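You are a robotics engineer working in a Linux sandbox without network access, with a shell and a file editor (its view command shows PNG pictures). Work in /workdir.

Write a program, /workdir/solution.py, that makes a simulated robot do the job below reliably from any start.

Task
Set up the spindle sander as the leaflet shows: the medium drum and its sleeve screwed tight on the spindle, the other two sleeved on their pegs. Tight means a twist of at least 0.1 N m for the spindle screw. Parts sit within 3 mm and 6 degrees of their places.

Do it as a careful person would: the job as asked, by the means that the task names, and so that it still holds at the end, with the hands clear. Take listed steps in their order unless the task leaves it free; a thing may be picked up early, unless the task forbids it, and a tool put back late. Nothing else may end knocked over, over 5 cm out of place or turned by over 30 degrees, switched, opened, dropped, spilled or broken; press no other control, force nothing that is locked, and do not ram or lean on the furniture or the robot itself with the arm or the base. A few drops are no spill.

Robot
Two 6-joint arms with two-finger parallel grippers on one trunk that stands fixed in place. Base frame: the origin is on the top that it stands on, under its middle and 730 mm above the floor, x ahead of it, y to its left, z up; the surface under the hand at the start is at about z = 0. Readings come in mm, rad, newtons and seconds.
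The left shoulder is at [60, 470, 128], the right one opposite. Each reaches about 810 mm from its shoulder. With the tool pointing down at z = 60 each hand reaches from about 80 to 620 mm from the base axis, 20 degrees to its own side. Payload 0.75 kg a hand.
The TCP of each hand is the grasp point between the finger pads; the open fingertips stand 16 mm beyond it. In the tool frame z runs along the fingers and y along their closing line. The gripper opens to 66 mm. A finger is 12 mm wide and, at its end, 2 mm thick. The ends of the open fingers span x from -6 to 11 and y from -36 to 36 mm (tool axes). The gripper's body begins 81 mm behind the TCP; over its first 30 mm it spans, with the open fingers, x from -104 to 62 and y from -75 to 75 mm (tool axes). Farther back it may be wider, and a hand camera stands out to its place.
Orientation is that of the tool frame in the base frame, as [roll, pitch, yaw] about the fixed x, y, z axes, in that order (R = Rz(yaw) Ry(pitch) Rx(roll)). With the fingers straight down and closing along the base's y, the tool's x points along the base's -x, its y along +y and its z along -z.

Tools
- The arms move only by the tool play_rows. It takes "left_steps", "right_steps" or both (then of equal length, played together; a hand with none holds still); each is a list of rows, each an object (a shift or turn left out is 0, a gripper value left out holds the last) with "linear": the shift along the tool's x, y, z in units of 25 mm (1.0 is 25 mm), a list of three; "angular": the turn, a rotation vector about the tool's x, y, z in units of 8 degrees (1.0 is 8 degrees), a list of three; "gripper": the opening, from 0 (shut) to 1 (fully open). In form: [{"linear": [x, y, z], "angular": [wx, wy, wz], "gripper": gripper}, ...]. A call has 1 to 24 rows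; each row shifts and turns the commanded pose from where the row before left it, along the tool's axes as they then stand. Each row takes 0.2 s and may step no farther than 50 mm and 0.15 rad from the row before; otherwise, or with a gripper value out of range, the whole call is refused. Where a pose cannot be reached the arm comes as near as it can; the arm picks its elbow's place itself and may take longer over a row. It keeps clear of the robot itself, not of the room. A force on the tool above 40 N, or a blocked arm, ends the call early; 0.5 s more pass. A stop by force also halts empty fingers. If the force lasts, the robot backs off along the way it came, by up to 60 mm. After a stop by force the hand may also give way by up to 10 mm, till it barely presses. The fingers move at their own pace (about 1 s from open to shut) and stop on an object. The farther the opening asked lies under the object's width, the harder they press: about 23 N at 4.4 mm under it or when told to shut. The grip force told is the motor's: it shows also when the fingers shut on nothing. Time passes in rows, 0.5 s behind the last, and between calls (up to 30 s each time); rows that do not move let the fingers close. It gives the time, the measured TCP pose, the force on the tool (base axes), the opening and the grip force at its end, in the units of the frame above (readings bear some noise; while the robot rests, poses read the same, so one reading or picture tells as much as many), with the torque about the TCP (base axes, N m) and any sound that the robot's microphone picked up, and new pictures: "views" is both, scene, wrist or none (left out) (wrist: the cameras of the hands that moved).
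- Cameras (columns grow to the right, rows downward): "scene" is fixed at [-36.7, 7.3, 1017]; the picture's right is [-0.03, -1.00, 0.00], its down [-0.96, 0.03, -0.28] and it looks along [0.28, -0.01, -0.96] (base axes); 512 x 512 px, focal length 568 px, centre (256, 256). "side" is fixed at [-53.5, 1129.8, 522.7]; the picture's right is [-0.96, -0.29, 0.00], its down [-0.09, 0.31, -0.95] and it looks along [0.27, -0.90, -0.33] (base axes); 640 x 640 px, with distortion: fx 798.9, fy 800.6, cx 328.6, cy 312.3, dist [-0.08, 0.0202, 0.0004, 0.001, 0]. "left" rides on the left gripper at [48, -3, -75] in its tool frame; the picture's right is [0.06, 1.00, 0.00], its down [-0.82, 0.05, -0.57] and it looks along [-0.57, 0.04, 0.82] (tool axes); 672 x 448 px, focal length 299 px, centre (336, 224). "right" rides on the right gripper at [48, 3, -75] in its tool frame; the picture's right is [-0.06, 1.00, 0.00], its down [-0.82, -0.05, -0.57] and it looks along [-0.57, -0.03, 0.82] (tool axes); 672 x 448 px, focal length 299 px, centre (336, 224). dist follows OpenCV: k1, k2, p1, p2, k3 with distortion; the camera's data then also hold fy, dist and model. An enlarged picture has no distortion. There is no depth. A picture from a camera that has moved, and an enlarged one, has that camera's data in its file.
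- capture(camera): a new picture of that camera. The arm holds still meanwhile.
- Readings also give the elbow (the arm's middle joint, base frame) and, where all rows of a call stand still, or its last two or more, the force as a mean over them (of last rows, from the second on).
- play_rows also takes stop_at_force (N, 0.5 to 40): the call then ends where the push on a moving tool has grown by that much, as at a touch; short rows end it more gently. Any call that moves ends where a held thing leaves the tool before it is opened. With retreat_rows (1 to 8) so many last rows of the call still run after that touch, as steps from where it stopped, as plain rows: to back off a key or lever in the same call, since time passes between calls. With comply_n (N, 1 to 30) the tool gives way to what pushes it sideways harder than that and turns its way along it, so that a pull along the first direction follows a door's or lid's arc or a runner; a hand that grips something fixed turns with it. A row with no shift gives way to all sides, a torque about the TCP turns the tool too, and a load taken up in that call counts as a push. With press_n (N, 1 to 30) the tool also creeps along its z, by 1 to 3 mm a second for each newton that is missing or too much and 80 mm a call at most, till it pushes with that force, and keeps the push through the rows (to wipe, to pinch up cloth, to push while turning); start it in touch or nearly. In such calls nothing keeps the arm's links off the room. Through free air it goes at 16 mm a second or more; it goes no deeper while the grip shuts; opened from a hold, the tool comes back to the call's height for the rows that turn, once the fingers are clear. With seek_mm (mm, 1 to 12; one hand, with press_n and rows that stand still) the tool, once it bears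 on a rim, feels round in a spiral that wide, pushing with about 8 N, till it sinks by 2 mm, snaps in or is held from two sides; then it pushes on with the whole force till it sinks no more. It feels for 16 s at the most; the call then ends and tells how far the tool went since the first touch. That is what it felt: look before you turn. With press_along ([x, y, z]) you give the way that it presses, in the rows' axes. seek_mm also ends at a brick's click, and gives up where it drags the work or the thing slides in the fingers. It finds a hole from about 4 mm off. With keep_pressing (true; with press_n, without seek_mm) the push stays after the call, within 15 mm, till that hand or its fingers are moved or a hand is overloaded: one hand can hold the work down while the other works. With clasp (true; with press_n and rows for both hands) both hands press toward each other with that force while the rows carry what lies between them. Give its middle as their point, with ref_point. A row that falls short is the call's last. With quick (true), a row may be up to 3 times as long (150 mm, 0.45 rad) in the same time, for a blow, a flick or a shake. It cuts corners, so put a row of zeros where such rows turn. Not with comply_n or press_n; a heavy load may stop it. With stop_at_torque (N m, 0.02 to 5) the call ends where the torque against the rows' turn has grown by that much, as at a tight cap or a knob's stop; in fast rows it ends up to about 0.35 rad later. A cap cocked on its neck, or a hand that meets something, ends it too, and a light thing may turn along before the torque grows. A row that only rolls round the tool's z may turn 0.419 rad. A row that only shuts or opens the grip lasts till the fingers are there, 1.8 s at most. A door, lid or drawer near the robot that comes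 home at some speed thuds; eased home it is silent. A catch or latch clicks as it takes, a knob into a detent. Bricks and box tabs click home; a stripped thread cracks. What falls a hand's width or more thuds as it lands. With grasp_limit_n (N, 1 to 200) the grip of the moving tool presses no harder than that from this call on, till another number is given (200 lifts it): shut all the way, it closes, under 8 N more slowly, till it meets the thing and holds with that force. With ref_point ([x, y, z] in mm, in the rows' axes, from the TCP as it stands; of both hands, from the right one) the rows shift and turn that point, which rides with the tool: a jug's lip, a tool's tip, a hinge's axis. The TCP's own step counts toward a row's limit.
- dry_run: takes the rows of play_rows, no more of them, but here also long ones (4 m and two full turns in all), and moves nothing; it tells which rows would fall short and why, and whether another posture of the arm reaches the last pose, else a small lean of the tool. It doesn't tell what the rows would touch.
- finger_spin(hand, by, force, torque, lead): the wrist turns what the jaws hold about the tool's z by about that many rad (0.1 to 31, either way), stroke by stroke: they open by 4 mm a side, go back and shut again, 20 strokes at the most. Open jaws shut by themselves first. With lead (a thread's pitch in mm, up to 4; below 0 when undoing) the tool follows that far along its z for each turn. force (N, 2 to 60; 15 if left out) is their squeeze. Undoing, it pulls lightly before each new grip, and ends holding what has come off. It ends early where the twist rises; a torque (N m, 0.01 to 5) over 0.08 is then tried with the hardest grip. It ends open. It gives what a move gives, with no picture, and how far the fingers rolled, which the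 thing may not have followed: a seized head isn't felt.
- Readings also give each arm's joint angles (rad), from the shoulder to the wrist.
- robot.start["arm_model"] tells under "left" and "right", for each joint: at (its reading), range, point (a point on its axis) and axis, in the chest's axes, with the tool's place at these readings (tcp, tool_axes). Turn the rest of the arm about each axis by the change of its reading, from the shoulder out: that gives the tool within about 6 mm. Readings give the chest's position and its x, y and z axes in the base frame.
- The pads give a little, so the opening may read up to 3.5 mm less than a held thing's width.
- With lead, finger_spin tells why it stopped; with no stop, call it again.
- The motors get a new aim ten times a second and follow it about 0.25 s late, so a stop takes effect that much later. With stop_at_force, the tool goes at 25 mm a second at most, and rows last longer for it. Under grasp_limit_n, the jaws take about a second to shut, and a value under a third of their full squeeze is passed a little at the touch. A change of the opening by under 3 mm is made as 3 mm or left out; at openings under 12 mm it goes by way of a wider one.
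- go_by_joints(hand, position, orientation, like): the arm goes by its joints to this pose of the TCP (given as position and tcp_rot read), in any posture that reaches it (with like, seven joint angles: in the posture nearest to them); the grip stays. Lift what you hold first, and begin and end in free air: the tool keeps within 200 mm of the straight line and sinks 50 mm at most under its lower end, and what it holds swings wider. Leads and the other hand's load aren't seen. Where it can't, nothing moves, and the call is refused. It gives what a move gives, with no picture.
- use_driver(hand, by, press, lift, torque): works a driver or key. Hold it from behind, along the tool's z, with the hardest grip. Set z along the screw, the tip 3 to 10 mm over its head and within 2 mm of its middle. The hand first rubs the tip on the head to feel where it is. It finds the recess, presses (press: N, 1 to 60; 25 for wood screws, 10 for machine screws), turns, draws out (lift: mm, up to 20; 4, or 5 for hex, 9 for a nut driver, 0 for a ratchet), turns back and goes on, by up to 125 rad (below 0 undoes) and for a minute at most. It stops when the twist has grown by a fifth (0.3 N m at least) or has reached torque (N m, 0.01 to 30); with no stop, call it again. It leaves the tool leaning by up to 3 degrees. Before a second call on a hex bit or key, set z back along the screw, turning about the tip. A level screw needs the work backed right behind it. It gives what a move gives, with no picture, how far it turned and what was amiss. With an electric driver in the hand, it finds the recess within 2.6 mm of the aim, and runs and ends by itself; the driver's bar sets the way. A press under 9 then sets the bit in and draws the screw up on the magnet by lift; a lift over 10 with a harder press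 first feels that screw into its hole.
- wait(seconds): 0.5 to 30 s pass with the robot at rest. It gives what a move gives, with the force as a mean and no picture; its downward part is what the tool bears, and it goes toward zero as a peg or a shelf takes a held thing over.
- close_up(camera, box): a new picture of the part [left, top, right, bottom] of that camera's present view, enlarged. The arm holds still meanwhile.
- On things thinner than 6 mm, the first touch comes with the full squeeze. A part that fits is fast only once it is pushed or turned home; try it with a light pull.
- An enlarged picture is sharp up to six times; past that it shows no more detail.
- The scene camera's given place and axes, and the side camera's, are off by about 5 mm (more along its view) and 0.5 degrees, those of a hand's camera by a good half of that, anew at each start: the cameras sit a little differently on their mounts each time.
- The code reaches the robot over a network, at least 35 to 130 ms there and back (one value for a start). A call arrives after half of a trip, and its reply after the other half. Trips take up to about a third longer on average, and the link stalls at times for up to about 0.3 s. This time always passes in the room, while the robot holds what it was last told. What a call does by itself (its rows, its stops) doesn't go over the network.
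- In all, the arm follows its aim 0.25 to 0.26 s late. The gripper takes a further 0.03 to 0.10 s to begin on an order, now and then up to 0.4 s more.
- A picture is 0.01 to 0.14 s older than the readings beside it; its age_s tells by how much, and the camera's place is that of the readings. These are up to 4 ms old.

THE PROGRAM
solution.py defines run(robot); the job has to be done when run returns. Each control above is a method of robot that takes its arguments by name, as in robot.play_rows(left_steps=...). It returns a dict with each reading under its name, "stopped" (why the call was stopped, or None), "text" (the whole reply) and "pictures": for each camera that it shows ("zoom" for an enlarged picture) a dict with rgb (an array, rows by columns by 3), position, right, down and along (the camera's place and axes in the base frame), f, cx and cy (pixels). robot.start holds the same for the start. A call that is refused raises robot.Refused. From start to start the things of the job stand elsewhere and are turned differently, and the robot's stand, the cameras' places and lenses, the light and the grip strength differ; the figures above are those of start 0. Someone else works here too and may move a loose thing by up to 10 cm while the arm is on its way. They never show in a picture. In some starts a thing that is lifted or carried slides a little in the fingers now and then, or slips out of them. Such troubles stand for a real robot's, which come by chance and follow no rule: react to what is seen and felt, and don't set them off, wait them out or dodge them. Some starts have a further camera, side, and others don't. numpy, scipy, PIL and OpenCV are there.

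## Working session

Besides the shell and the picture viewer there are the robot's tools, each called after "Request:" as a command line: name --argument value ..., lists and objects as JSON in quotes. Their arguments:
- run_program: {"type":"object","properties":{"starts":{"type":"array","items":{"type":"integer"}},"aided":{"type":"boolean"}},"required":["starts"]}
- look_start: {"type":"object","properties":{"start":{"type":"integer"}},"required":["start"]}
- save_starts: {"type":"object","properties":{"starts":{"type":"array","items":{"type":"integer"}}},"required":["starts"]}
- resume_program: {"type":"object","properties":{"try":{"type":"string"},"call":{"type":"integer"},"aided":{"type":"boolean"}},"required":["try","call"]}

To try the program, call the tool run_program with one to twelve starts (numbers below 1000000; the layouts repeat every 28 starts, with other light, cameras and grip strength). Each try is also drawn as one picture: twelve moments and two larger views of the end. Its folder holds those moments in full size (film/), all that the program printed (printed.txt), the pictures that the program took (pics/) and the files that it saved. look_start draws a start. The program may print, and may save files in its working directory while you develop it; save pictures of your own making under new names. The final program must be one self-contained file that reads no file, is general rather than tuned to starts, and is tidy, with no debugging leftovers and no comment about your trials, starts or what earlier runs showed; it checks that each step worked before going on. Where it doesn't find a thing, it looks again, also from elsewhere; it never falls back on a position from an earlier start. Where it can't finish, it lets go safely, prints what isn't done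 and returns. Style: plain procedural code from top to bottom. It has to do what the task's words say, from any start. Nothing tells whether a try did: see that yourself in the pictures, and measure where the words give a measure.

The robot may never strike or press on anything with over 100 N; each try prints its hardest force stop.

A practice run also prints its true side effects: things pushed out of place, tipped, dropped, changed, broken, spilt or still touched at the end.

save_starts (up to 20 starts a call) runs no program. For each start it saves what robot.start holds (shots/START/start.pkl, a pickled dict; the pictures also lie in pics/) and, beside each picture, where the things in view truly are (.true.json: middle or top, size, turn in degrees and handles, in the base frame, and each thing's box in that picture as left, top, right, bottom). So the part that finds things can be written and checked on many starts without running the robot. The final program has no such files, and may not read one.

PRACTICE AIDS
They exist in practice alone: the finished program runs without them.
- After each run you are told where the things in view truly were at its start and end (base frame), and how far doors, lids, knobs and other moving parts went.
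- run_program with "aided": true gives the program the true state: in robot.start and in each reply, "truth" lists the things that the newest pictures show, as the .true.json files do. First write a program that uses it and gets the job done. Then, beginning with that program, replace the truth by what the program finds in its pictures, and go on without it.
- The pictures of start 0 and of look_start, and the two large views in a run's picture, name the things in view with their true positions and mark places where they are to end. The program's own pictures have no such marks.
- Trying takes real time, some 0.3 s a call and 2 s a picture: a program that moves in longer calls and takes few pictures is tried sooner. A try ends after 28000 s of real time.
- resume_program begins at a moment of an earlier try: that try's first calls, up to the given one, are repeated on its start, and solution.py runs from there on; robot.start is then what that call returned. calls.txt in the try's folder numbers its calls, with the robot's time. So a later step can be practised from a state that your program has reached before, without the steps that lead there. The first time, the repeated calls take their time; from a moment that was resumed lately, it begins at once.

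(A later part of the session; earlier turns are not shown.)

Request:
run_program --starts '[180,181,182,183,184,185,186,187,188,189,190,191]'

```text
start 180: the program ran to its end; ended at 791 s after 494 calls; force stops 0; side effects: none; picture: runs/049_start180/film.png
truly, at the start (base frame, mm): spindle sander middle [326.0, -31.0, 82.0], turned -90.0 degrees; bottom washer middle [402.0, 161.0, 23.0], turned -90.0 degrees; medium rubber drum middle [266.0, 170.0, 47.0], turned -112.0 degrees; medium sanding sleeve middle [476.0, 39.0, 47.0], turned 59.0 degrees; small rubber drum middle [397.0, -267.0, 47.0], turned -148.0 degrees; small sanding sleeve middle [307.0, -241.0, 47.0], turned 144.0 degrees; large rubber drum middle [253.0, -308.0, 47.0], turned -95.0 degrees; large sanding sleeve middle [483.0, -188.0, 47.0], turned -97.0 degrees; throat ring middle [398.0, 246.0, 26.0], turned -90.0 degrees; clamp disc middle [326.0, -333.0, 17.0], turned -66.0 degrees; spindle screw middle [340.0, 288.0, 16.0], turned -168.0 degrees; spindle sander board middle [366.0, -29.0, 12.0], turned -90.0 degrees; electric cross screwdriver middle [463.0, -369.0, 171.0], turned -90.0 degrees; way bar (green end pushed in: it drives in; red: o middle [458.0, -369.0, 120.0], slid to 5.0 (shut -5.0, open 5.0); electric cross screwdriver shaft middle [463.0, -370.0, 67.0], turned to -0.0 degrees (shut 0.0, open 360.0); tool block middle [464.0, -370.0, 47.0], turned -90.0 degrees
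truly, at the end (base frame, mm): spindle sander middle [326.0, -31.0, 82.0], turned -90.0 degrees; bottom washer middle [326.0, 17.0, 76.0], turned 161.0 degrees; medium rubber drum middle [326.0, 17.0, 114.0], turned -98.0 degrees; medium sanding sleeve middle [327.0, 17.0, 113.0], turned 51.0 degrees; small rubber drum middle [281.0, -120.0, 63.0], turned -139.0 degrees; small sanding sleeve middle [281.0, -120.0, 63.0], turned 114.0 degrees; large rubber drum middle [357.0, -122.0, 63.0], turned -59.0 degrees; large sanding sleeve middle [357.0, -122.0, 63.0], turned -75.0 degrees; throat ring middle [327.0, 16.0, 78.0], turned 114.0 degrees; clamp disc middle [326.0, 17.0, 153.0], turned -89.0 degrees; spindle screw middle [326.0, 16.0, 149.0], turned -125.0 degrees; electric cross screwdriver middle [462.0, -371.0, 171.0], turned -93.0 degrees; way bar (green end pushed in: it drives in; red: o middle [456.0, -370.0, 121.0], slid to 5.0 (shut -5.0, open 5.0); electric cross screwdriver shaft middle [460.0, -370.0, 67.0], turned to -2415.7 degrees (shut 0.0, open 360.0); tool block middle [460.0, -370.0, 47.0], turned -90.0 degrees
truly, parts that move: way bar (green end pushed in: it drives in; red: o slides from -5 (shut) to 5 (open) mm: 5 at the start, 5 to 5 on the way, 5 at the end; electric cross screwdriver shaft turns from 0 (shut) to 360 (open) degrees: -0 at the start, -2415.7 to 0.2 on the way, -2415.7 at the end
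The sander is set up.

start 181: the program ran to its end; ended at 895 s after 535 calls; force stops 0; side effects: none; picture: runs/049_start181/film.png
truly, at the start (base frame, mm): spindle sander middle [216.0, -83.0, 80.0], turned 95.0 degrees; bottom washer middle [409.0, 149.0, 23.0], turned -94.0 degrees; medium rubber drum middle [530.0, 281.0, 47.0], turned -88.0 degrees; medium sanding sleeve middle [467.0, 77.0, 47.0], turned -137.0 degrees; small rubber drum middle [503.0, -1.0, 47.0], turned -168.0 degrees; small sanding sleeve middle [218.0, -285.0, 47.0], turned 50.0 degrees; large rubber drum middle [439.0, -139.0, 47.0], turned 11.0 degrees; large sanding sleeve middle [317.0, -341.0, 47.0], turned -2.0 degrees; throat ring middle [409.0, 234.0, 26.0], turned -94.0 degrees; clamp disc middle [360.0, -268.0, 17.0], turned -138.0 degrees; spindle screw middle [406.0, -53.0, 16.0], turned -135.0 degrees; spindle sander board middle [362.0, -39.0, 12.0], turned -94.0 degrees; electric cross screwdriver middle [439.0, -384.0, 171.0], turned -94.0 degrees; way bar (green end pushed in: it drives in; red: o middle [434.0, -384.0, 120.0], slid to 5.0 (shut -5.0, open 5.0); electric cross screwdriver shaft middle [440.0, -384.0, 67.0], turned to -0.0 degrees (shut 0.0, open 360.0); tool block middle [440.0, -384.0, 47.0], turned -94.0 degrees
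truly, at the end (base frame, mm): spindle sander middle [215.0, -83.0, 80.0], turned 95.0 degrees; bottom washer middle [220.0, -131.0, 75.0], turned -105.0 degrees; medium rubber drum middle [218.0, -131.0, 112.0], turned -95.0 degrees; medium sanding sleeve middle [219.0, -130.0, 112.0], turned 110.0 degrees; small rubber drum middle [254.0, 10.0, 63.0], turned 95.0 degrees; small sanding sleeve middle [254.0, 10.0, 63.0], turned 12.0 degrees; large rubber drum middle [177.0, 4.0, 60.0], turned 66.0 degrees; large sanding sleeve middle [177.0, 3.0, 60.0], turned -64.0 degrees; throat ring middle [220.0, -131.0, 76.0], turned -45.0 degrees; clamp disc middle [217.0, -131.0, 151.0], turned 15.0 degrees; spindle screw middle [217.0, -131.0, 148.0], turned -88.0 degrees; electric cross screwdriver middle [439.0, -383.0, 171.0], turned -95.0 degrees; way bar (green end pushed in: it drives in; red: o middle [433.0, -383.0, 121.0], slid to 5.0 (shut -5.0, open 5.0); electric cross screwdriver shaft middle [437.0, -385.0, 67.0], turned to -2416.9 degrees (shut 0.0, open 360.0); tool block middle [437.0, -385.0, 47.0], turned -93.0 degrees
truly, parts that move: way bar (green end pushed in: it drives in; red: o slides from -5 (shut) to 5 (open) mm: 5 at the start, 5 to 5 on the way, 5 at the end; electric cross screwdriver shaft turns from 0 (shut) to 360 (open) degrees: -0 at the start, -2416.9 to 0.8 on the way, -2416.9 at the end
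The sander is set up.

start 182: the program ran to its end; ended at 775 s after 495 calls; force stops 0; side effects: none; picture: runs/049_start182/film.png
truly, at the start (base frame, mm): spindle sander middle [343.0, -83.0, 82.0], turned -90.0 degrees; bottom washer middle [420.0, 109.0, 23.0], turned -90.0 degrees; medium rubber drum middle [520.0, -66.0, 47.0], turned -16.0 degrees; medium sanding sleeve middle [504.0, 286.0, 47.0], turned 52.0 degrees; small rubber drum middle [348.0, -266.0, 47.0], turned -114.0 degrees; small sanding sleeve middle [265.0, -267.0, 47.0], turned -155.0 degrees; large rubber drum middle [305.0, -337.0, 47.0], turned 9.0 degrees; large sanding sleeve middle [450.0, -298.0, 47.0], turned 36.0 degrees; throat ring middle [415.0, 194.0, 26.0], turned -90.0 degrees; clamp disc middle [218.0, -149.0, 14.0], turned -115.0 degrees; spindle screw middle [333.0, 141.0, 16.0], turned -89.0 degrees; spindle sander board middle [383.0, -81.0, 12.0], turned -90.0 degrees; electric cross screwdriver middle [480.0, -421.0, 171.0], turned -90.0 degrees; way bar (green end pushed in: it drives in; red: o middle [475.0, -421.0, 120.0], slid to 5.0 (shut -5.0, open 5.0); electric cross screwdriver shaft middle [481.0, -422.0, 67.0], turned to -0.0 degrees (shut 0.0, open 360.0); tool block middle [481.0, -422.0, 47.0], turned -90.0 degrees
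truly, at the end (base frame, mm): spindle sander middle [343.0, -83.0, 82.0], turned -90.0 degrees; bottom washer middle [343.0, -36.0, 76.0], turned -59.0 degrees; medium rubber drum middle [344.0, -36.0, 114.0], turned -64.0 degrees; medium sanding sleeve middle [344.0, -35.0, 113.0], turned 46.0 degrees; small rubber drum middle [298.0, -172.0, 63.0], turned -125.0 degrees; small sanding sleeve middle [298.0, -172.0, 63.0], turned 172.0 degrees; large rubber drum middle [375.0, -173.0, 63.0], turned -1.0 degrees; large sanding sleeve middle [375.0, -173.0, 63.0], turned 20.0 degrees; throat ring middle [344.0, -36.0, 78.0], turned -60.0 degrees; clamp disc middle [343.0, -36.0, 153.0], turned 44.0 degrees; spindle screw middle [344.0, -36.0, 149.0], turned -97.0 degrees; electric cross screwdriver middle [475.0, -419.0, 171.0], turned -92.0 degrees; way bar (green end pushed in: it drives in; red: o middle [471.0, -420.0, 120.0], slid to 5.0 (shut -5.0, open 5.0); electric cross screwdriver shaft middle [477.0, -421.0, 67.0], turned to -2368.8 degrees (shut 0.0, open 360.0); tool block middle [478.0, -422.0, 47.0], turned -90.0 degrees
truly, parts that move: way bar (green end pushed in: it drives in; red: o slides from -5 (shut) to 5 (open) mm: 5 at the start, 5 to 5 on the way, 5 at the end; electric cross screwdriver shaft turns from 0 (shut) to 360 (open) degrees: -0 at the start, -2368.9 to 0.4 on the way, -2368.8 at the end
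The sander is set up.

start 183: the program ran to its end; ended at 858 s after 530 calls; force stops 0; side effects: none; picture: runs/049_start183/film.png
truly, at the start (base frame, mm): spindle sander middle [183.0, 51.0, 80.0], turned -90.0 degrees; bottom washer middle [350.0, 193.0, 23.0], turned -90.0 degrees; medium rubber drum middle [410.0, 63.0, 47.0], turned 123.0 degrees; medium sanding sleeve middle [212.0, 239.0, 47.0], turned -85.0 degrees; small rubber drum middle [316.0, -79.0, 47.0], turned 114.0 degrees; small sanding sleeve middle [190.0, -256.0, 47.0], turned 121.0 degrees; large rubber drum middle [405.0, -200.0, 47.0], turned 82.0 degrees; large sanding sleeve middle [265.0, -259.0, 47.0], turned -40.0 degrees; throat ring middle [344.0, 278.0, 26.0], turned -90.0 degrees; clamp disc middle [208.0, -163.0, 17.0], turned 48.0 degrees; spindle screw middle [305.0, 348.0, 16.0], turned 18.0 degrees; spindle sander board middle [316.0, 2.0, 12.0], turned -90.0 degrees; electric cross screwdriver middle [417.0, -337.0, 171.0], turned -90.0 degrees; way bar (green end pushed in: it drives in; red: o middle [412.0, -337.0, 120.0], slid to 5.0 (shut -5.0, open 5.0); spindle sander leaflet middle [606.0, -146.0, 133.0], turned -91.0 degrees; electric cross screwdriver shaft middle [418.0, -337.0, 67.0], turned to -0.1 degrees (shut 0.0, open 360.0)
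truly, at the end (base frame, mm): spindle sander middle [182.0, 51.0, 80.0], turned -90.0 degrees; bottom washer middle [183.0, 98.0, 74.0], turned -141.0 degrees; medium rubber drum middle [180.0, 99.0, 112.0], turned 128.0 degrees; medium sanding sleeve middle [180.0, 98.0, 111.0], turned -49.0 degrees; small rubber drum middle [139.0, -38.0, 59.0], turned 97.0 degrees; small sanding sleeve middle [138.0, -37.0, 59.0], turned 82.0 degrees; large rubber drum middle [215.0, -38.0, 62.0], turned 108.0 degrees; large sanding sleeve middle [216.0, -38.0, 62.0], turned -11.0 degrees; throat ring middle [182.0, 99.0, 76.0], turned -64.0 degrees; clamp disc middle [179.0, 99.0, 151.0], turned -151.0 degrees; spindle screw middle [179.0, 99.0, 148.0], turned -108.0 degrees; electric cross screwdriver middle [416.0, -339.0, 171.0], turned -91.0 degrees; way bar (green end pushed in: it drives in; red: o middle [410.0, -339.0, 121.0], slid to 5.0 (shut -5.0, open 5.0); electric cross screwdriver shaft middle [414.0, -339.0, 67.0], turned to -2574.4 degrees (shut 0.0, open 360.0); tool block middle [414.0, -338.0, 47.0], turned -89.0 degrees
truly, parts that move: way bar (green end pushed in: it drives in; red: o slides from -5 (shut) to 5 (open) mm: 5 at the start, 5 to 5 on the way, 5 at the end; electric cross screwdriver shaft turns from 0 (shut) to 360 (open) degrees: -0.1 at the start, -2574.5 to -0 on the way, -2574.4 at the end
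The sander is set up.

start 184: the program ran to its end; ended at 836 s after 500 calls; force stops 0; side effects: none; picture: runs/049_start184/film.png
truly, at the start (base frame, mm): spindle sander middle [189.0, -46.0, 80.0], turned -85.0 degrees; bottom washer middle [349.0, 113.0, 23.0], turned -89.0 degrees; medium rubber drum middle [396.0, 288.0, 47.0], turned -172.0 degrees; medium sanding sleeve middle [450.0, 91.0, 47.0], turned 12.0 degrees; small rubber drum middle [163.0, -231.0, 47.0], turned 44.0 degrees; small sanding sleeve middle [341.0, -267.0, 47.0], turned -171.0 degrees; large rubber drum middle [440.0, -282.0, 47.0], turned -15.0 degrees; large sanding sleeve middle [423.0, -45.0, 47.0], turned 49.0 degrees; throat ring middle [342.0, 198.0, 26.0], turned -89.0 degrees; clamp disc middle [352.0, -410.0, 17.0], turned 138.0 degrees; spindle screw middle [414.0, -217.0, 16.0], turned 1.0 degrees; electric cross screwdriver middle [424.0, -415.0, 171.0], turned -89.0 degrees; way bar (green end pushed in: it drives in; red: o middle [419.0, -415.0, 120.0], slid to 5.0 (shut -5.0, open 5.0); electric cross screwdriver shaft middle [425.0, -415.0, 67.0], turned to -0.0 degrees (shut 0.0, open 360.0); tool block middle [425.0, -415.0, 47.0], turned -89.0 degrees; spindle sander board middle [318.0, -78.0, 12.0], turned -89.0 degrees
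truly, at the end (base frame, mm): spindle sander middle [189.0, -46.0, 80.0], turned -85.0 degrees; bottom washer middle [185.0, 2.0, 75.0], turned -128.0 degrees; medium rubber drum middle [184.0, 1.0, 112.0], turned 82.0 degrees; medium sanding sleeve middle [183.0, 1.0, 112.0], turned 54.0 degrees; small rubber drum middle [153.0, -138.0, 60.0], turned 89.0 degrees; small sanding sleeve middle [153.0, -137.0, 59.0], turned -39.0 degrees; large rubber drum middle [230.0, -131.0, 63.0], turned 34.0 degrees; large sanding sleeve middle [230.0, -131.0, 63.0], turned 101.0 degrees; throat ring middle [185.0, 2.0, 76.0], turned -128.0 degrees; clamp disc middle [182.0, 2.0, 151.0], turned -64.0 degrees; spindle screw middle [182.0, 1.0, 148.0], turned 95.0 degrees; electric cross screwdriver middle [418.0, -417.0, 171.0], turned -91.0 degrees; way bar (green end pushed in: it drives in; red: o middle [414.0, -416.0, 120.0], slid to 5.0 (shut -5.0, open 5.0); electric cross screwdriver shaft middle [420.0, -416.0, 67.0], turned to -2661.8 degrees (shut 0.0, open 360.0); tool block middle [420.0, -415.0, 47.0], turned -89.0 degrees
truly, parts that move: way bar (green end pushed in: it drives in; red: o slides from -5 (shut) to 5 (open) mm: 5 at the start, 5 to 5 on the way, 5 at the end; electric cross screwdriver shaft turns from 0 (shut) to 360 (open) degrees: -0 at the start, -2661.9 to 1 on the way, -2661.8 at the end
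The sander is set up.

start 185: the program ran to its end; ended at 966 s after 553 calls; force stops 0; side effects: none; picture: runs/049_start185/film.png
truly, at the start (base frame, mm): spindle sander middle [351.0, 30.0, 82.0], turned -90.0 degrees; bottom washer middle [426.0, 222.0, 23.0], turned -90.0 degrees; medium rubber drum middle [320.0, 326.0, 47.0], turned -138.0 degrees; medium sanding sleeve middle [516.0, 61.0, 47.0], turned -151.0 degrees; small rubber drum middle [184.0, -7.0, 13.0], turned -90.0 degrees; small sanding sleeve middle [399.0, -315.0, 47.0], turned 92.0 degrees; large rubber drum middle [421.0, -147.0, 47.0], turned 102.0 degrees; large sanding sleeve middle [312.0, -230.0, 47.0], turned -34.0 degrees; throat ring middle [421.0, 307.0, 26.0], turned -90.0 degrees; clamp disc middle [225.0, -142.0, 14.0], turned -79.0 degrees; spindle screw middle [490.0, 268.0, 16.0], turned 123.0 degrees; electric cross screwdriver middle [490.0, -307.0, 171.0], turned -90.0 degrees; way bar (green end pushed in: it drives in; red: o middle [485.0, -307.0, 120.0], slid to 5.0 (shut -5.0, open 5.0); electric cross screwdriver shaft middle [491.0, -308.0, 67.0], turned to -0.0 degrees (shut 0.0, open 360.0); tool block middle [491.0, -308.0, 47.0], turned -90.0 degrees; spindle sander board middle [391.0, 32.0, 12.0], turned -90.0 degrees
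truly, at the end (base frame, mm): spindle sander middle [351.0, 30.0, 82.0], turned -90.0 degrees; bottom washer middle [351.0, 78.0, 76.0], turned -44.0 degrees; medium rubber drum middle [351.0, 78.0, 114.0], turned 88.0 degrees; medium sanding sleeve middle [351.0, 78.0, 113.0], turned -148.0 degrees; small rubber drum middle [306.0, -60.0, 63.0], turned 146.0 degrees; small sanding sleeve middle [306.0, -60.0, 63.0], turned 59.0 degrees; large rubber drum middle [383.0, -59.0, 63.0], turned 128.0 degrees; large sanding sleeve middle [383.0, -59.0, 63.0], turned 70.0 degrees; throat ring middle [351.0, 78.0, 78.0], turned -101.0 degrees; clamp disc middle [351.0, 78.0, 153.0], turned -169.0 degrees; spindle screw middle [351.0, 77.0, 149.0], turned -114.0 degrees; electric cross screwdriver middle [486.0, -306.0, 171.0], turned -92.0 degrees; way bar (green end pushed in: it drives in; red: o middle [481.0, -307.0, 121.0], slid to 5.0 (shut -5.0, open 5.0); electric cross screwdriver shaft middle [485.0, -308.0, 67.0], turned to -2402.8 degrees (shut 0.0, open 360.0); tool block middle [485.0, -308.0, 47.0], turned -90.0 degrees
truly, parts that move: way bar (green end pushed in: it drives in; red: o slides from -5 (shut) to 5 (open) mm: 5 at the start, 5 to 5 on the way, 5 at the end; electric cross screwdriver shaft turns from 0 (shut) to 360 (open) degrees: -0 at the start, -2402.9 to 0.1 on the way, -2402.8 at the end
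The sander is set up.

start 186: the program ran to its end; ended at 1027 s after 603 calls; force stops 0; side effects: none; picture: runs/049_start186/film.png
truly, at the start (base frame, mm): spindle sander middle [249.0, -44.0, 82.0], turned 129.0 degrees; bottom washer middle [400.0, 167.0, 23.0], turned -89.0 degrees; medium rubber drum middle [499.0, 121.0, 47.0], turned -126.0 degrees; medium sanding sleeve middle [407.0, 347.0, 47.0], turned 9.0 degrees; small rubber drum middle [214.0, -235.0, 47.0], turned -83.0 degrees; small sanding sleeve middle [445.0, 19.0, 47.0], turned 4.0 degrees; large rubber drum middle [307.0, -316.0, 47.0], turned -117.0 degrees; large sanding sleeve middle [496.0, -228.0, 47.0], turned 42.0 degrees; throat ring middle [394.0, 252.0, 26.0], turned -89.0 degrees; clamp disc middle [482.0, -86.0, 17.0], turned 147.0 degrees; spindle screw middle [432.0, -87.0, 16.0], turned -85.0 degrees; electric cross screwdriver middle [471.0, -362.0, 171.0], turned -89.0 degrees; way bar (green end pushed in: it drives in; red: o middle [467.0, -362.0, 120.0], slid to 5.0 (shut -5.0, open 5.0); spindle sander board middle [368.0, -24.0, 12.0], turned -89.0 degrees; tool block middle [472.0, -362.0, 47.0], turned -89.0 degrees; spindle sander leaflet middle [670.0, -8.0, 133.0], turned -87.0 degrees
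truly, at the end (base frame, mm): spindle sander middle [249.0, -44.0, 82.0], turned 129.0 degrees; bottom washer middle [279.0, -81.0, 76.0], turned 151.0 degrees; medium rubber drum middle [279.0, -81.0, 114.0], turned -129.0 degrees; medium sanding sleeve middle [280.0, -81.0, 113.0], turned 179.0 degrees; small rubber drum middle [228.0, 53.0, 63.0], turned -82.0 degrees; small sanding sleeve middle [228.0, 53.0, 63.0], turned -88.0 degrees; large rubber drum middle [168.0, 5.0, 63.0], turned 167.0 degrees; large sanding sleeve middle [168.0, 5.0, 63.0], turned 25.0 degrees; throat ring middle [279.0, -81.0, 78.0], turned -12.0 degrees; clamp disc middle [279.0, -82.0, 153.0], turned 17.0 degrees; spindle screw middle [279.0, -81.0, 149.0], turned 173.0 degrees; electric cross screwdriver middle [472.0, -366.0, 171.0], turned -91.0 degrees; way bar (green end pushed in: it drives in; red: o middle [466.0, -364.0, 121.0], slid to 5.0 (shut -5.0, open 5.0); electric cross screwdriver shaft middle [470.0, -363.0, 67.0], turned to -2367.4 degrees (shut 0.0, open 360.0); tool block middle [469.0, -363.0, 47.0], turned -89.0 degrees
truly, parts that move: way bar (green end pushed in: it drives in; red: o slides from -5 (shut) to 5 (open) mm: 5 at the start, 5 to 5 on the way, 5 at the end; electric cross screwdriver shaft turns from 0 (shut) to 360 (open) degrees: -0 at the start, -2367.5 to 0.8 on the way, -2367.4 at the end
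The sander is set up.

start 187: the program ran to its end; ended at 869 s after 542 calls; force stops 0; side effects: none; picture: runs/049_start187/film.png
truly, at the start (base frame, mm): spindle sander middle [253.0, -101.0, 80.0], turned -4.0 degrees; bottom washer middle [374.0, 152.0, 23.0], turned -91.0 degrees; medium rubber drum middle [282.0, 122.0, 47.0], turned 147.0 degrees; medium sanding sleeve middle [367.0, 77.0, 47.0], turned 5.0 degrees; small rubber drum middle [370.0, -233.0, 47.0], turned -124.0 degrees; small sanding sleeve middle [454.0, -81.0, 47.0], turned -62.0 degrees; large rubber drum middle [475.0, 50.0, 47.0], turned -7.0 degrees; large sanding sleeve middle [448.0, -164.0, 47.0], turned -79.0 degrees; throat ring middle [370.0, 237.0, 26.0], turned -91.0 degrees; clamp disc middle [297.0, -280.0, 17.0], turned -96.0 degrees; spindle screw middle [285.0, 69.0, 16.0], turned 83.0 degrees; spindle sander board middle [337.0, -37.0, 12.0], turned -91.0 degrees; electric cross screwdriver middle [433.0, -378.0, 171.0], turned -91.0 degrees; way bar (green end pushed in: it drives in; red: o middle [428.0, -378.0, 120.0], slid to 5.0 (shut -5.0, open 5.0); spindle sander leaflet middle [637.0, -68.0, 133.0], turned -92.0 degrees; electric cross screwdriver shaft middle [433.0, -378.0, 67.0], turned to -0.0 degrees (shut 0.0, open 360.0)
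truly, at the end (base frame, mm): spindle sander middle [253.0, -100.0, 80.0], turned -4.0 degrees; bottom washer middle [206.0, -97.0, 74.0], turned -55.0 degrees; medium rubber drum middle [205.0, -98.0, 111.0], turned 130.0 degrees; medium sanding sleeve middle [206.0, -97.0, 111.0], turned -6.0 degrees; small rubber drum middle [341.0, -150.0, 63.0], turned -40.0 degrees; small sanding sleeve middle [340.0, -150.0, 62.0], turned 2.0 degrees; large rubber drum middle [345.0, -73.0, 63.0], turned -98.0 degrees; large sanding sleeve middle [345.0, -73.0, 62.0], turned 1.0 degrees; throat ring middle [206.0, -97.0, 76.0], turned -136.0 degrees; clamp disc middle [204.0, -98.0, 150.0], turned -75.0 degrees; spindle screw middle [205.0, -97.0, 147.0], turned 54.0 degrees; electric cross screwdriver middle [433.0, -379.0, 171.0], turned -91.0 degrees; way bar (green end pushed in: it drives in; red: o middle [427.0, -379.0, 121.0], slid to 5.0 (shut -5.0, open 5.0); electric cross screwdriver shaft middle [431.0, -379.0, 67.0], turned to -2603.5 degrees (shut 0.0, open 360.0); tool block middle [431.0, -378.0, 47.0], turned -91.0 degrees
truly, parts that move: way bar (green end pushed in: it drives in; red: o slides from -5 (shut) to 5 (open) mm: 5 at the start, 5 to 5 on the way, 5 at the end; electric cross screwdriver shaft turns from 0 (shut) to 360 (open) degrees: -0 at the start, -2603.5 to -0 on the way, -2603.5 at the end
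The sander is set up.

start 188: the program ran to its end; ended at 924 s after 575 calls; force stops 0; side effects: none; picture: runs/049_start188/film.png
truly, at the start (base frame, mm): spindle sander middle [389.0, 21.0, 82.0], turned -179.0 degrees; bottom washer middle [391.0, 175.0, 23.0], turned -89.0 degrees; medium rubber drum middle [510.0, 333.0, 47.0], turned -82.0 degrees; medium sanding sleeve middle [433.0, 333.0, 47.0], turned 14.0 degrees; small rubber drum middle [361.0, -320.0, 47.0], turned 139.0 degrees; small sanding sleeve middle [223.0, -254.0, 47.0], turned -83.0 degrees; large rubber drum middle [327.0, -105.0, 47.0], turned 102.0 degrees; large sanding sleeve middle [443.0, -226.0, 47.0], turned 34.0 degrees; throat ring middle [385.0, 260.0, 26.0], turned -89.0 degrees; clamp disc middle [218.0, -108.0, 17.0], turned 61.0 degrees; spindle screw middle [489.0, 175.0, 16.0], turned 26.0 degrees; spindle sander board middle [358.0, -15.0, 12.0], turned -89.0 degrees; electric cross screwdriver middle [461.0, -353.0, 171.0], turned -89.0 degrees; way bar (green end pushed in: it drives in; red: o middle [457.0, -353.0, 120.0], slid to 5.0 (shut -5.0, open 5.0); spindle sander leaflet middle [650.0, -138.0, 133.0], turned -92.0 degrees; electric cross screwdriver shaft middle [462.0, -354.0, 67.0], turned to -0.0 degrees (shut 0.0, open 360.0)
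truly, at the end (base frame, mm): spindle sander middle [390.0, 21.0, 82.0], turned -179.0 degrees; bottom washer middle [437.0, 22.0, 76.0], turned -51.0 degrees; medium rubber drum middle [437.0, 22.0, 114.0], turned 28.0 degrees; medium sanding sleeve middle [437.0, 22.0, 113.0], turned -89.0 degrees; small rubber drum middle [299.0, 64.0, 63.0], turned 170.0 degrees; small sanding sleeve middle [300.0, 64.0, 63.0], turned 10.0 degrees; large rubber drum middle [301.0, -13.0, 63.0], turned 39.0 degrees; large sanding sleeve middle [302.0, -13.0, 63.0], turned 50.0 degrees; throat ring middle [437.0, 22.0, 78.0], turned 95.0 degrees; clamp disc middle [437.0, 22.0, 153.0], turned 68.0 degrees; spindle screw middle [437.0, 22.0, 149.0], turned -101.0 degrees; electric cross screwdriver middle [459.0, -357.0, 171.0], turned -90.0 degrees; way bar (green end pushed in: it drives in; red: o middle [454.0, -356.0, 120.0], slid to 5.0 (shut -5.0, open 5.0); electric cross screwdriver shaft middle [459.0, -355.0, 67.0], turned to -2554.4 degrees (shut 0.0, open 360.0); tool block middle [458.0, -355.0, 47.0], turned -89.0 degrees
truly, parts that move: way bar (green end pushed in: it drives in; red: o slides from -5 (shut) to 5 (open) mm: 5 at the start, 5 to 5 on the way, 5 at the end; electric cross screwdriver shaft turns from 0 (shut) to 360 (open) degrees: -0 at the start, -2554.4 to -0 on the way, -2554.4 at the end
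The sander is set up.

start 189: the program ran to its end; ended at 945 s after 557 calls; force stops 0; side effects: none; picture: runs/049_start189/film.png
truly, at the start (base frame, mm): spindle sander middle [162.0, -67.0, 79.0], turned -105.0 degrees; bottom washer middle [366.0, 107.0, 23.0], turned -89.0 degrees; medium rubber drum middle [289.0, 159.0, 47.0], turned 19.0 degrees; medium sanding sleeve middle [440.0, 240.0, 47.0], turned -12.0 degrees; small rubber drum middle [387.0, -119.0, 47.0], turned 63.0 degrees; small sanding sleeve middle [367.0, -359.0, 47.0], turned 32.0 degrees; large rubber drum middle [407.0, -182.0, 47.0], turned -72.0 degrees; large sanding sleeve middle [319.0, -287.0, 47.0], turned 126.0 degrees; throat ring middle [360.0, 192.0, 26.0], turned -89.0 degrees; clamp disc middle [212.0, -282.0, 17.0], turned -20.0 degrees; spindle screw middle [459.0, -88.0, 16.0], turned -47.0 degrees; spindle sander board middle [333.0, -84.0, 12.0], turned -89.0 degrees; electric cross screwdriver middle [437.0, -422.0, 171.0], turned -89.0 degrees; way bar (green end pushed in: it drives in; red: o middle [432.0, -422.0, 120.0], slid to 5.0 (shut -5.0, open 5.0); spindle sander leaflet middle [616.0, -149.0, 133.0], turned -91.0 degrees; electric cross screwdriver shaft middle [438.0, -422.0, 67.0], turned to -0.0 degrees (shut 0.0, open 360.0)
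truly, at the end (base frame, mm): spindle sander middle [162.0, -67.0, 79.0], turned -104.0 degrees; bottom washer middle [174.0, -20.0, 75.0], turned -76.0 degrees; medium rubber drum middle [169.0, -20.0, 112.0], turned 95.0 degrees; medium sanding sleeve middle [169.0, -20.0, 111.0], turned 33.0 degrees; small rubber drum middle [99.0, -142.0, 53.0], turned -167.0 degrees; small sanding sleeve middle [98.0, -142.0, 52.0], turned 36.0 degrees; large rubber drum middle [173.0, -161.0, 62.0], turned -113.0 degrees; large sanding sleeve middle [172.0, -161.0, 61.0], turned 149.0 degrees; throat ring middle [174.0, -20.0, 76.0], turned -82.0 degrees; clamp disc middle [165.0, -20.0, 151.0], turned 3.0 degrees; spindle screw middle [165.0, -20.0, 147.0], turned -150.0 degrees; electric cross screwdriver middle [438.0, -424.0, 171.0], turned -89.0 degrees; way bar (green end pushed in: it drives in; red: o middle [432.0, -424.0, 121.0], slid to 5.0 (shut -5.0, open 5.0); electric cross screwdriver shaft middle [436.0, -423.0, 67.0], turned to -2453.2 degrees (shut 0.0, open 360.0); tool block middle [435.0, -423.0, 47.0], turned -89.0 degrees
truly, parts that move: way bar (green end pushed in: it drives in; red: o slides from -5 (shut) to 5 (open) mm: 5 at the start, 5 to 5 on the way, 5 at the end; electric cross screwdriver shaft turns from 0 (shut) to 360 (open) degrees: -0 at the start, -2453.2 to 0.3 on the way, -2453.2 at the end
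The sander is set up.

start 190: the program ran to its end; ended at 898 s after 526 calls; force stops 0; side effects: none; picture: runs/049_start190/film.png
truly, at the start (base frame, mm): spindle sander middle [286.0, -36.0, 82.0], turned -89.0 degrees; bottom washer middle [356.0, 158.0, 23.0], turned -89.0 degrees; medium rubber drum middle [523.0, 319.0, 19.0], turned 91.0 degrees; medium sanding sleeve middle [263.0, 245.0, 47.0], turned -163.0 degrees; small rubber drum middle [123.0, -126.0, 13.0], turned -89.0 degrees; small sanding sleeve middle [338.0, -241.0, 47.0], turned -53.0 degrees; large rubber drum middle [248.0, -322.0, 47.0], turned -119.0 degrees; large sanding sleeve middle [412.0, -254.0, 47.0], turned 94.0 degrees; throat ring middle [349.0, 243.0, 26.0], turned -89.0 degrees; clamp disc middle [175.0, -264.0, 17.0], turned -142.0 degrees; spindle screw middle [233.0, 191.0, 16.0], turned -87.0 degrees; spindle sander board middle [326.0, -33.0, 12.0], turned -89.0 degrees; spindle sander leaflet middle [614.0, -102.0, 133.0], turned -90.0 degrees; electric cross screwdriver middle [433.0, -370.0, 171.0], turned -89.0 degrees; way bar (green end pushed in: it drives in; red: o middle [429.0, -370.0, 120.0], slid to 5.0 (shut -5.0, open 5.0); electric cross screwdriver shaft middle [434.0, -370.0, 67.0], turned to -0.0 degrees (shut 0.0, open 360.0)
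truly, at the end (base frame, mm): spindle sander middle [286.0, -36.0, 82.0], turned -89.0 degrees; bottom washer middle [285.0, 11.0, 76.0], turned -88.0 degrees; medium rubber drum middle [285.0, 11.0, 114.0], turned -154.0 degrees; medium sanding sleeve middle [285.0, 12.0, 113.0], turned -153.0 degrees; small rubber drum middle [244.0, -127.0, 63.0], turned -63.0 degrees; small sanding sleeve middle [244.0, -126.0, 63.0], turned -80.0 degrees; large rubber drum middle [320.0, -125.0, 63.0], turned -77.0 degrees; large sanding sleeve middle [320.0, -126.0, 63.0], turned 16.0 degrees; throat ring middle [285.0, 12.0, 78.0], turned -61.0 degrees; clamp disc middle [285.0, 11.0, 153.0], turned -27.0 degrees; spindle screw middle [285.0, 11.0, 149.0], turned -104.0 degrees; electric cross screwdriver middle [431.0, -369.0, 171.0], turned -91.0 degrees; way bar (green end pushed in: it drives in; red: o middle [426.0, -369.0, 121.0], slid to 5.0 (shut -5.0, open 5.0); electric cross screwdriver shaft middle [431.0, -370.0, 67.0], turned to -2574.6 degrees (shut 0.0, open 360.0); tool block middle [430.0, -371.0, 47.0], turned -89.0 degrees
truly, parts that move: way bar (green end pushed in: it drives in; red: o slides from -5 (shut) to 5 (open) mm: 5 at the start, 5 to 5 on the way, 5 at the end; electric cross screwdriver shaft turns from 0 (shut) to 360 (open) degrees: -0 at the start, -2574.6 to 0.5 on the way, -2574.6 at the end
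The sander is set up.

start 191: the program ran to its end; ended at 880 s after 537 calls; force stops 0; side effects: none; picture: runs/049_start191/film.png
truly, at the start (base frame, mm): spindle sander middle [217.0, -97.0, 82.0], turned 73.0 degrees; bottom washer middle [395.0, 204.0, 23.0], turned -89.0 degrees; medium rubber drum middle [298.0, 196.0, 47.0], turned 60.0 degrees; medium sanding sleeve middle [375.0, 385.0, 47.0], turned -26.0 degrees; small rubber drum middle [458.0, 51.0, 47.0], turned -6.0 degrees; small sanding sleeve middle [397.0, -319.0, 47.0], turned -105.0 degrees; large rubber drum middle [423.0, 121.0, 47.0], turned -135.0 degrees; large sanding sleeve middle [421.0, -220.0, 47.0], turned 162.0 degrees; throat ring middle [389.0, 289.0, 26.0], turned -89.0 degrees; clamp disc middle [466.0, -6.0, 17.0], turned 35.0 degrees; spindle screw middle [350.0, 85.0, 16.0], turned 15.0 degrees; spindle sander board middle [364.0, 14.0, 12.0], turned -89.0 degrees; electric cross screwdriver middle [468.0, -324.0, 171.0], turned -89.0 degrees; way bar (green end pushed in: it drives in; red: o middle [464.0, -324.0, 120.0], slid to 5.0 (shut -5.0, open 5.0); electric cross screwdriver shaft middle [469.0, -324.0, 67.0], turned to -0.0 degrees (shut 0.0, open 360.0); tool block middle [470.0, -324.0, 47.0], turned -89.0 degrees
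truly, at the end (base frame, mm): spindle sander middle [216.0, -97.0, 82.0], turned 73.0 degrees; bottom washer middle [202.0, -143.0, 74.0], turned -76.0 degrees; medium rubber drum middle [198.0, -143.0, 111.0], turned 139.0 degrees; medium sanding sleeve middle [198.0, -143.0, 111.0], turned 8.0 degrees; small rubber drum middle [287.0, -24.0, 72.0], turned -62.0 degrees; small sanding sleeve middle [286.0, -24.0, 71.0], turned 95.0 degrees; large rubber drum middle [214.0, -1.0, 64.0], turned 147.0 degrees; large sanding sleeve middle [213.0, -1.0, 64.0], turned -57.0 degrees; throat ring middle [202.0, -143.0, 76.0], turned 97.0 degrees; clamp disc middle [194.0, -143.0, 150.0], turned -20.0 degrees; spindle screw middle [194.0, -143.0, 147.0], turned 83.0 degrees; electric cross screwdriver middle [467.0, -327.0, 171.0], turned -90.0 degrees; way bar (green end pushed in: it drives in; red: o middle [461.0, -326.0, 121.0], slid to 5.0 (shut -5.0, open 5.0); electric cross screwdriver shaft middle [465.0, -326.0, 67.0], turned to -2381.3 degrees (shut 0.0, open 360.0); tool block middle [464.0, -325.0, 47.0], turned -88.0 degrees
truly, parts that move: way bar (green end pushed in: it drives in; red: o slides from -5 (shut) to 5 (open) mm: 5 at the start, 5 to 5 on the way, 5 at the end; electric cross screwdriver shaft turns from 0 (shut) to 360 (open) degrees: -0 at the start, -2381.3 to 0.4 on the way, -2381.3 at the end
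The sander is set up.
```

```bash
cd /workdir && ls && cp -r src src_049 && ls runs | tail -15 && grep -c "" src/*.py && grep "=====\|STOP" runs/049_start*/log.txt | cut -c1-150 | head -300 | awk -F: '{print $1}' | uniq -c
```

```text
build.py
chk.py
dev
insp.py
lg
lgq
lgs
m.py
mont.py
pics
runs
shots
solution.py
src
src_041
src_046
src_048
start0
tab.py
v
048_start177
048_start178
048_start179
049_start180
049_start181
049_start182
049_start183
049_start184
049_start185
049_start186
049_start187
049_start188
049_start189
049_start190
049_start191
src/a_const.py:116
src/b_geom.py:100
src/c_edges.py:360
src/d_arm.py:124
src/e_room.py:165
src/f_look.py:281
src/g_survey.py:386
src/h_plan.py:249
src/i_work.py:254
src/j_driver.py:240
src/k_job.py:115
     11 runs/049_start180/log.txt
     14 runs/049_start181/log.txt
     11 runs/049_start182/log.txt
     13 runs/049_start183/log.txt
     12 runs/049_start184/log.txt
     14 runs/049_start185/log.txt
     15 runs/049_start186/log.txt
     11 runs/049_start187/log.txt
     15 runs/049_start188/log.txt
     14 runs/049_start189/log.txt
     12 runs/049_start190/log.txt
     13 runs/049_start191/log.txt
```

```bash
cd /workdir && cat build.py && cat dev/lint.py
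```

```text
# usage: build.py final | build.py [extra files]  -> solution.py
import sys,glob
src=''.join(open(f).read() for f in sorted(glob.glob('/workdir/src/*.py')))
if sys.argv[1:]==['final']:
    src=''.join(l for l in src.splitlines(True) if '#DBG' not in l)
else:
    src+=open('/workdir/dev/dbg.py').read()+''.join('\n\n'+open(f).read() for f in sys.argv[1:])
compile(src,'solution.py','exec')
open('/workdir/solution.py','w').write(src); print(len(src.splitlines()),'lines')
import ast,re
s=open('/workdir/solution.py').read(); t=ast.parse(s)
for i,l in enumerate(s.splitlines(),1):
    if len(l)>120: print('long',i,len(l),l.strip()[:60])
used=[n.id for n in ast.walk(t) if isinstance(n,ast.Name) and isinstance(n.ctx,ast.Load)]
top=set()
for n in t.body:
    if isinstance(n,ast.Assign): top|={x.id for tg in n.targets for x in ast.walk(tg) if isinstance(x,ast.Name)}
    if isinstance(n,ast.FunctionDef): top.add(n.name)
print('unused',sorted(n for n in top if n not in used))
import builtins
for f in t.body:
    if isinstance(f,ast.FunctionDef):
        loads={n.id for n in ast.walk(f) if isinstance(n,ast.Name) and isinstance(n.ctx,ast.Load)}
        stores={n.id for n in ast.walk(f) if isinstance(n,ast.Name) and isinstance(n.ctx,ast.Store)}
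        args={a.arg for n in ast.walk(f) if isinstance(n,ast.arguments) for a in n.args+([n.kwarg] if n.kwarg else [])}
        inner={n.name for n in ast.walk(f) if isinstance(n,ast.FunctionDef)}
        u=(stores|args)-loads-{'_','attempt'}
        if u: print(f.name,'unused',u)
        m=loads-stores-args-inner-top-set(dir(builtins))-{'np','cv2','Record','product','least_squares','Rotation'}
        if m: print(f.name,'UNDEFINED',m)
print(len(re.findall('DBG|log\(|show\(',s.replace('np.log(',''))),'debug traces')
```

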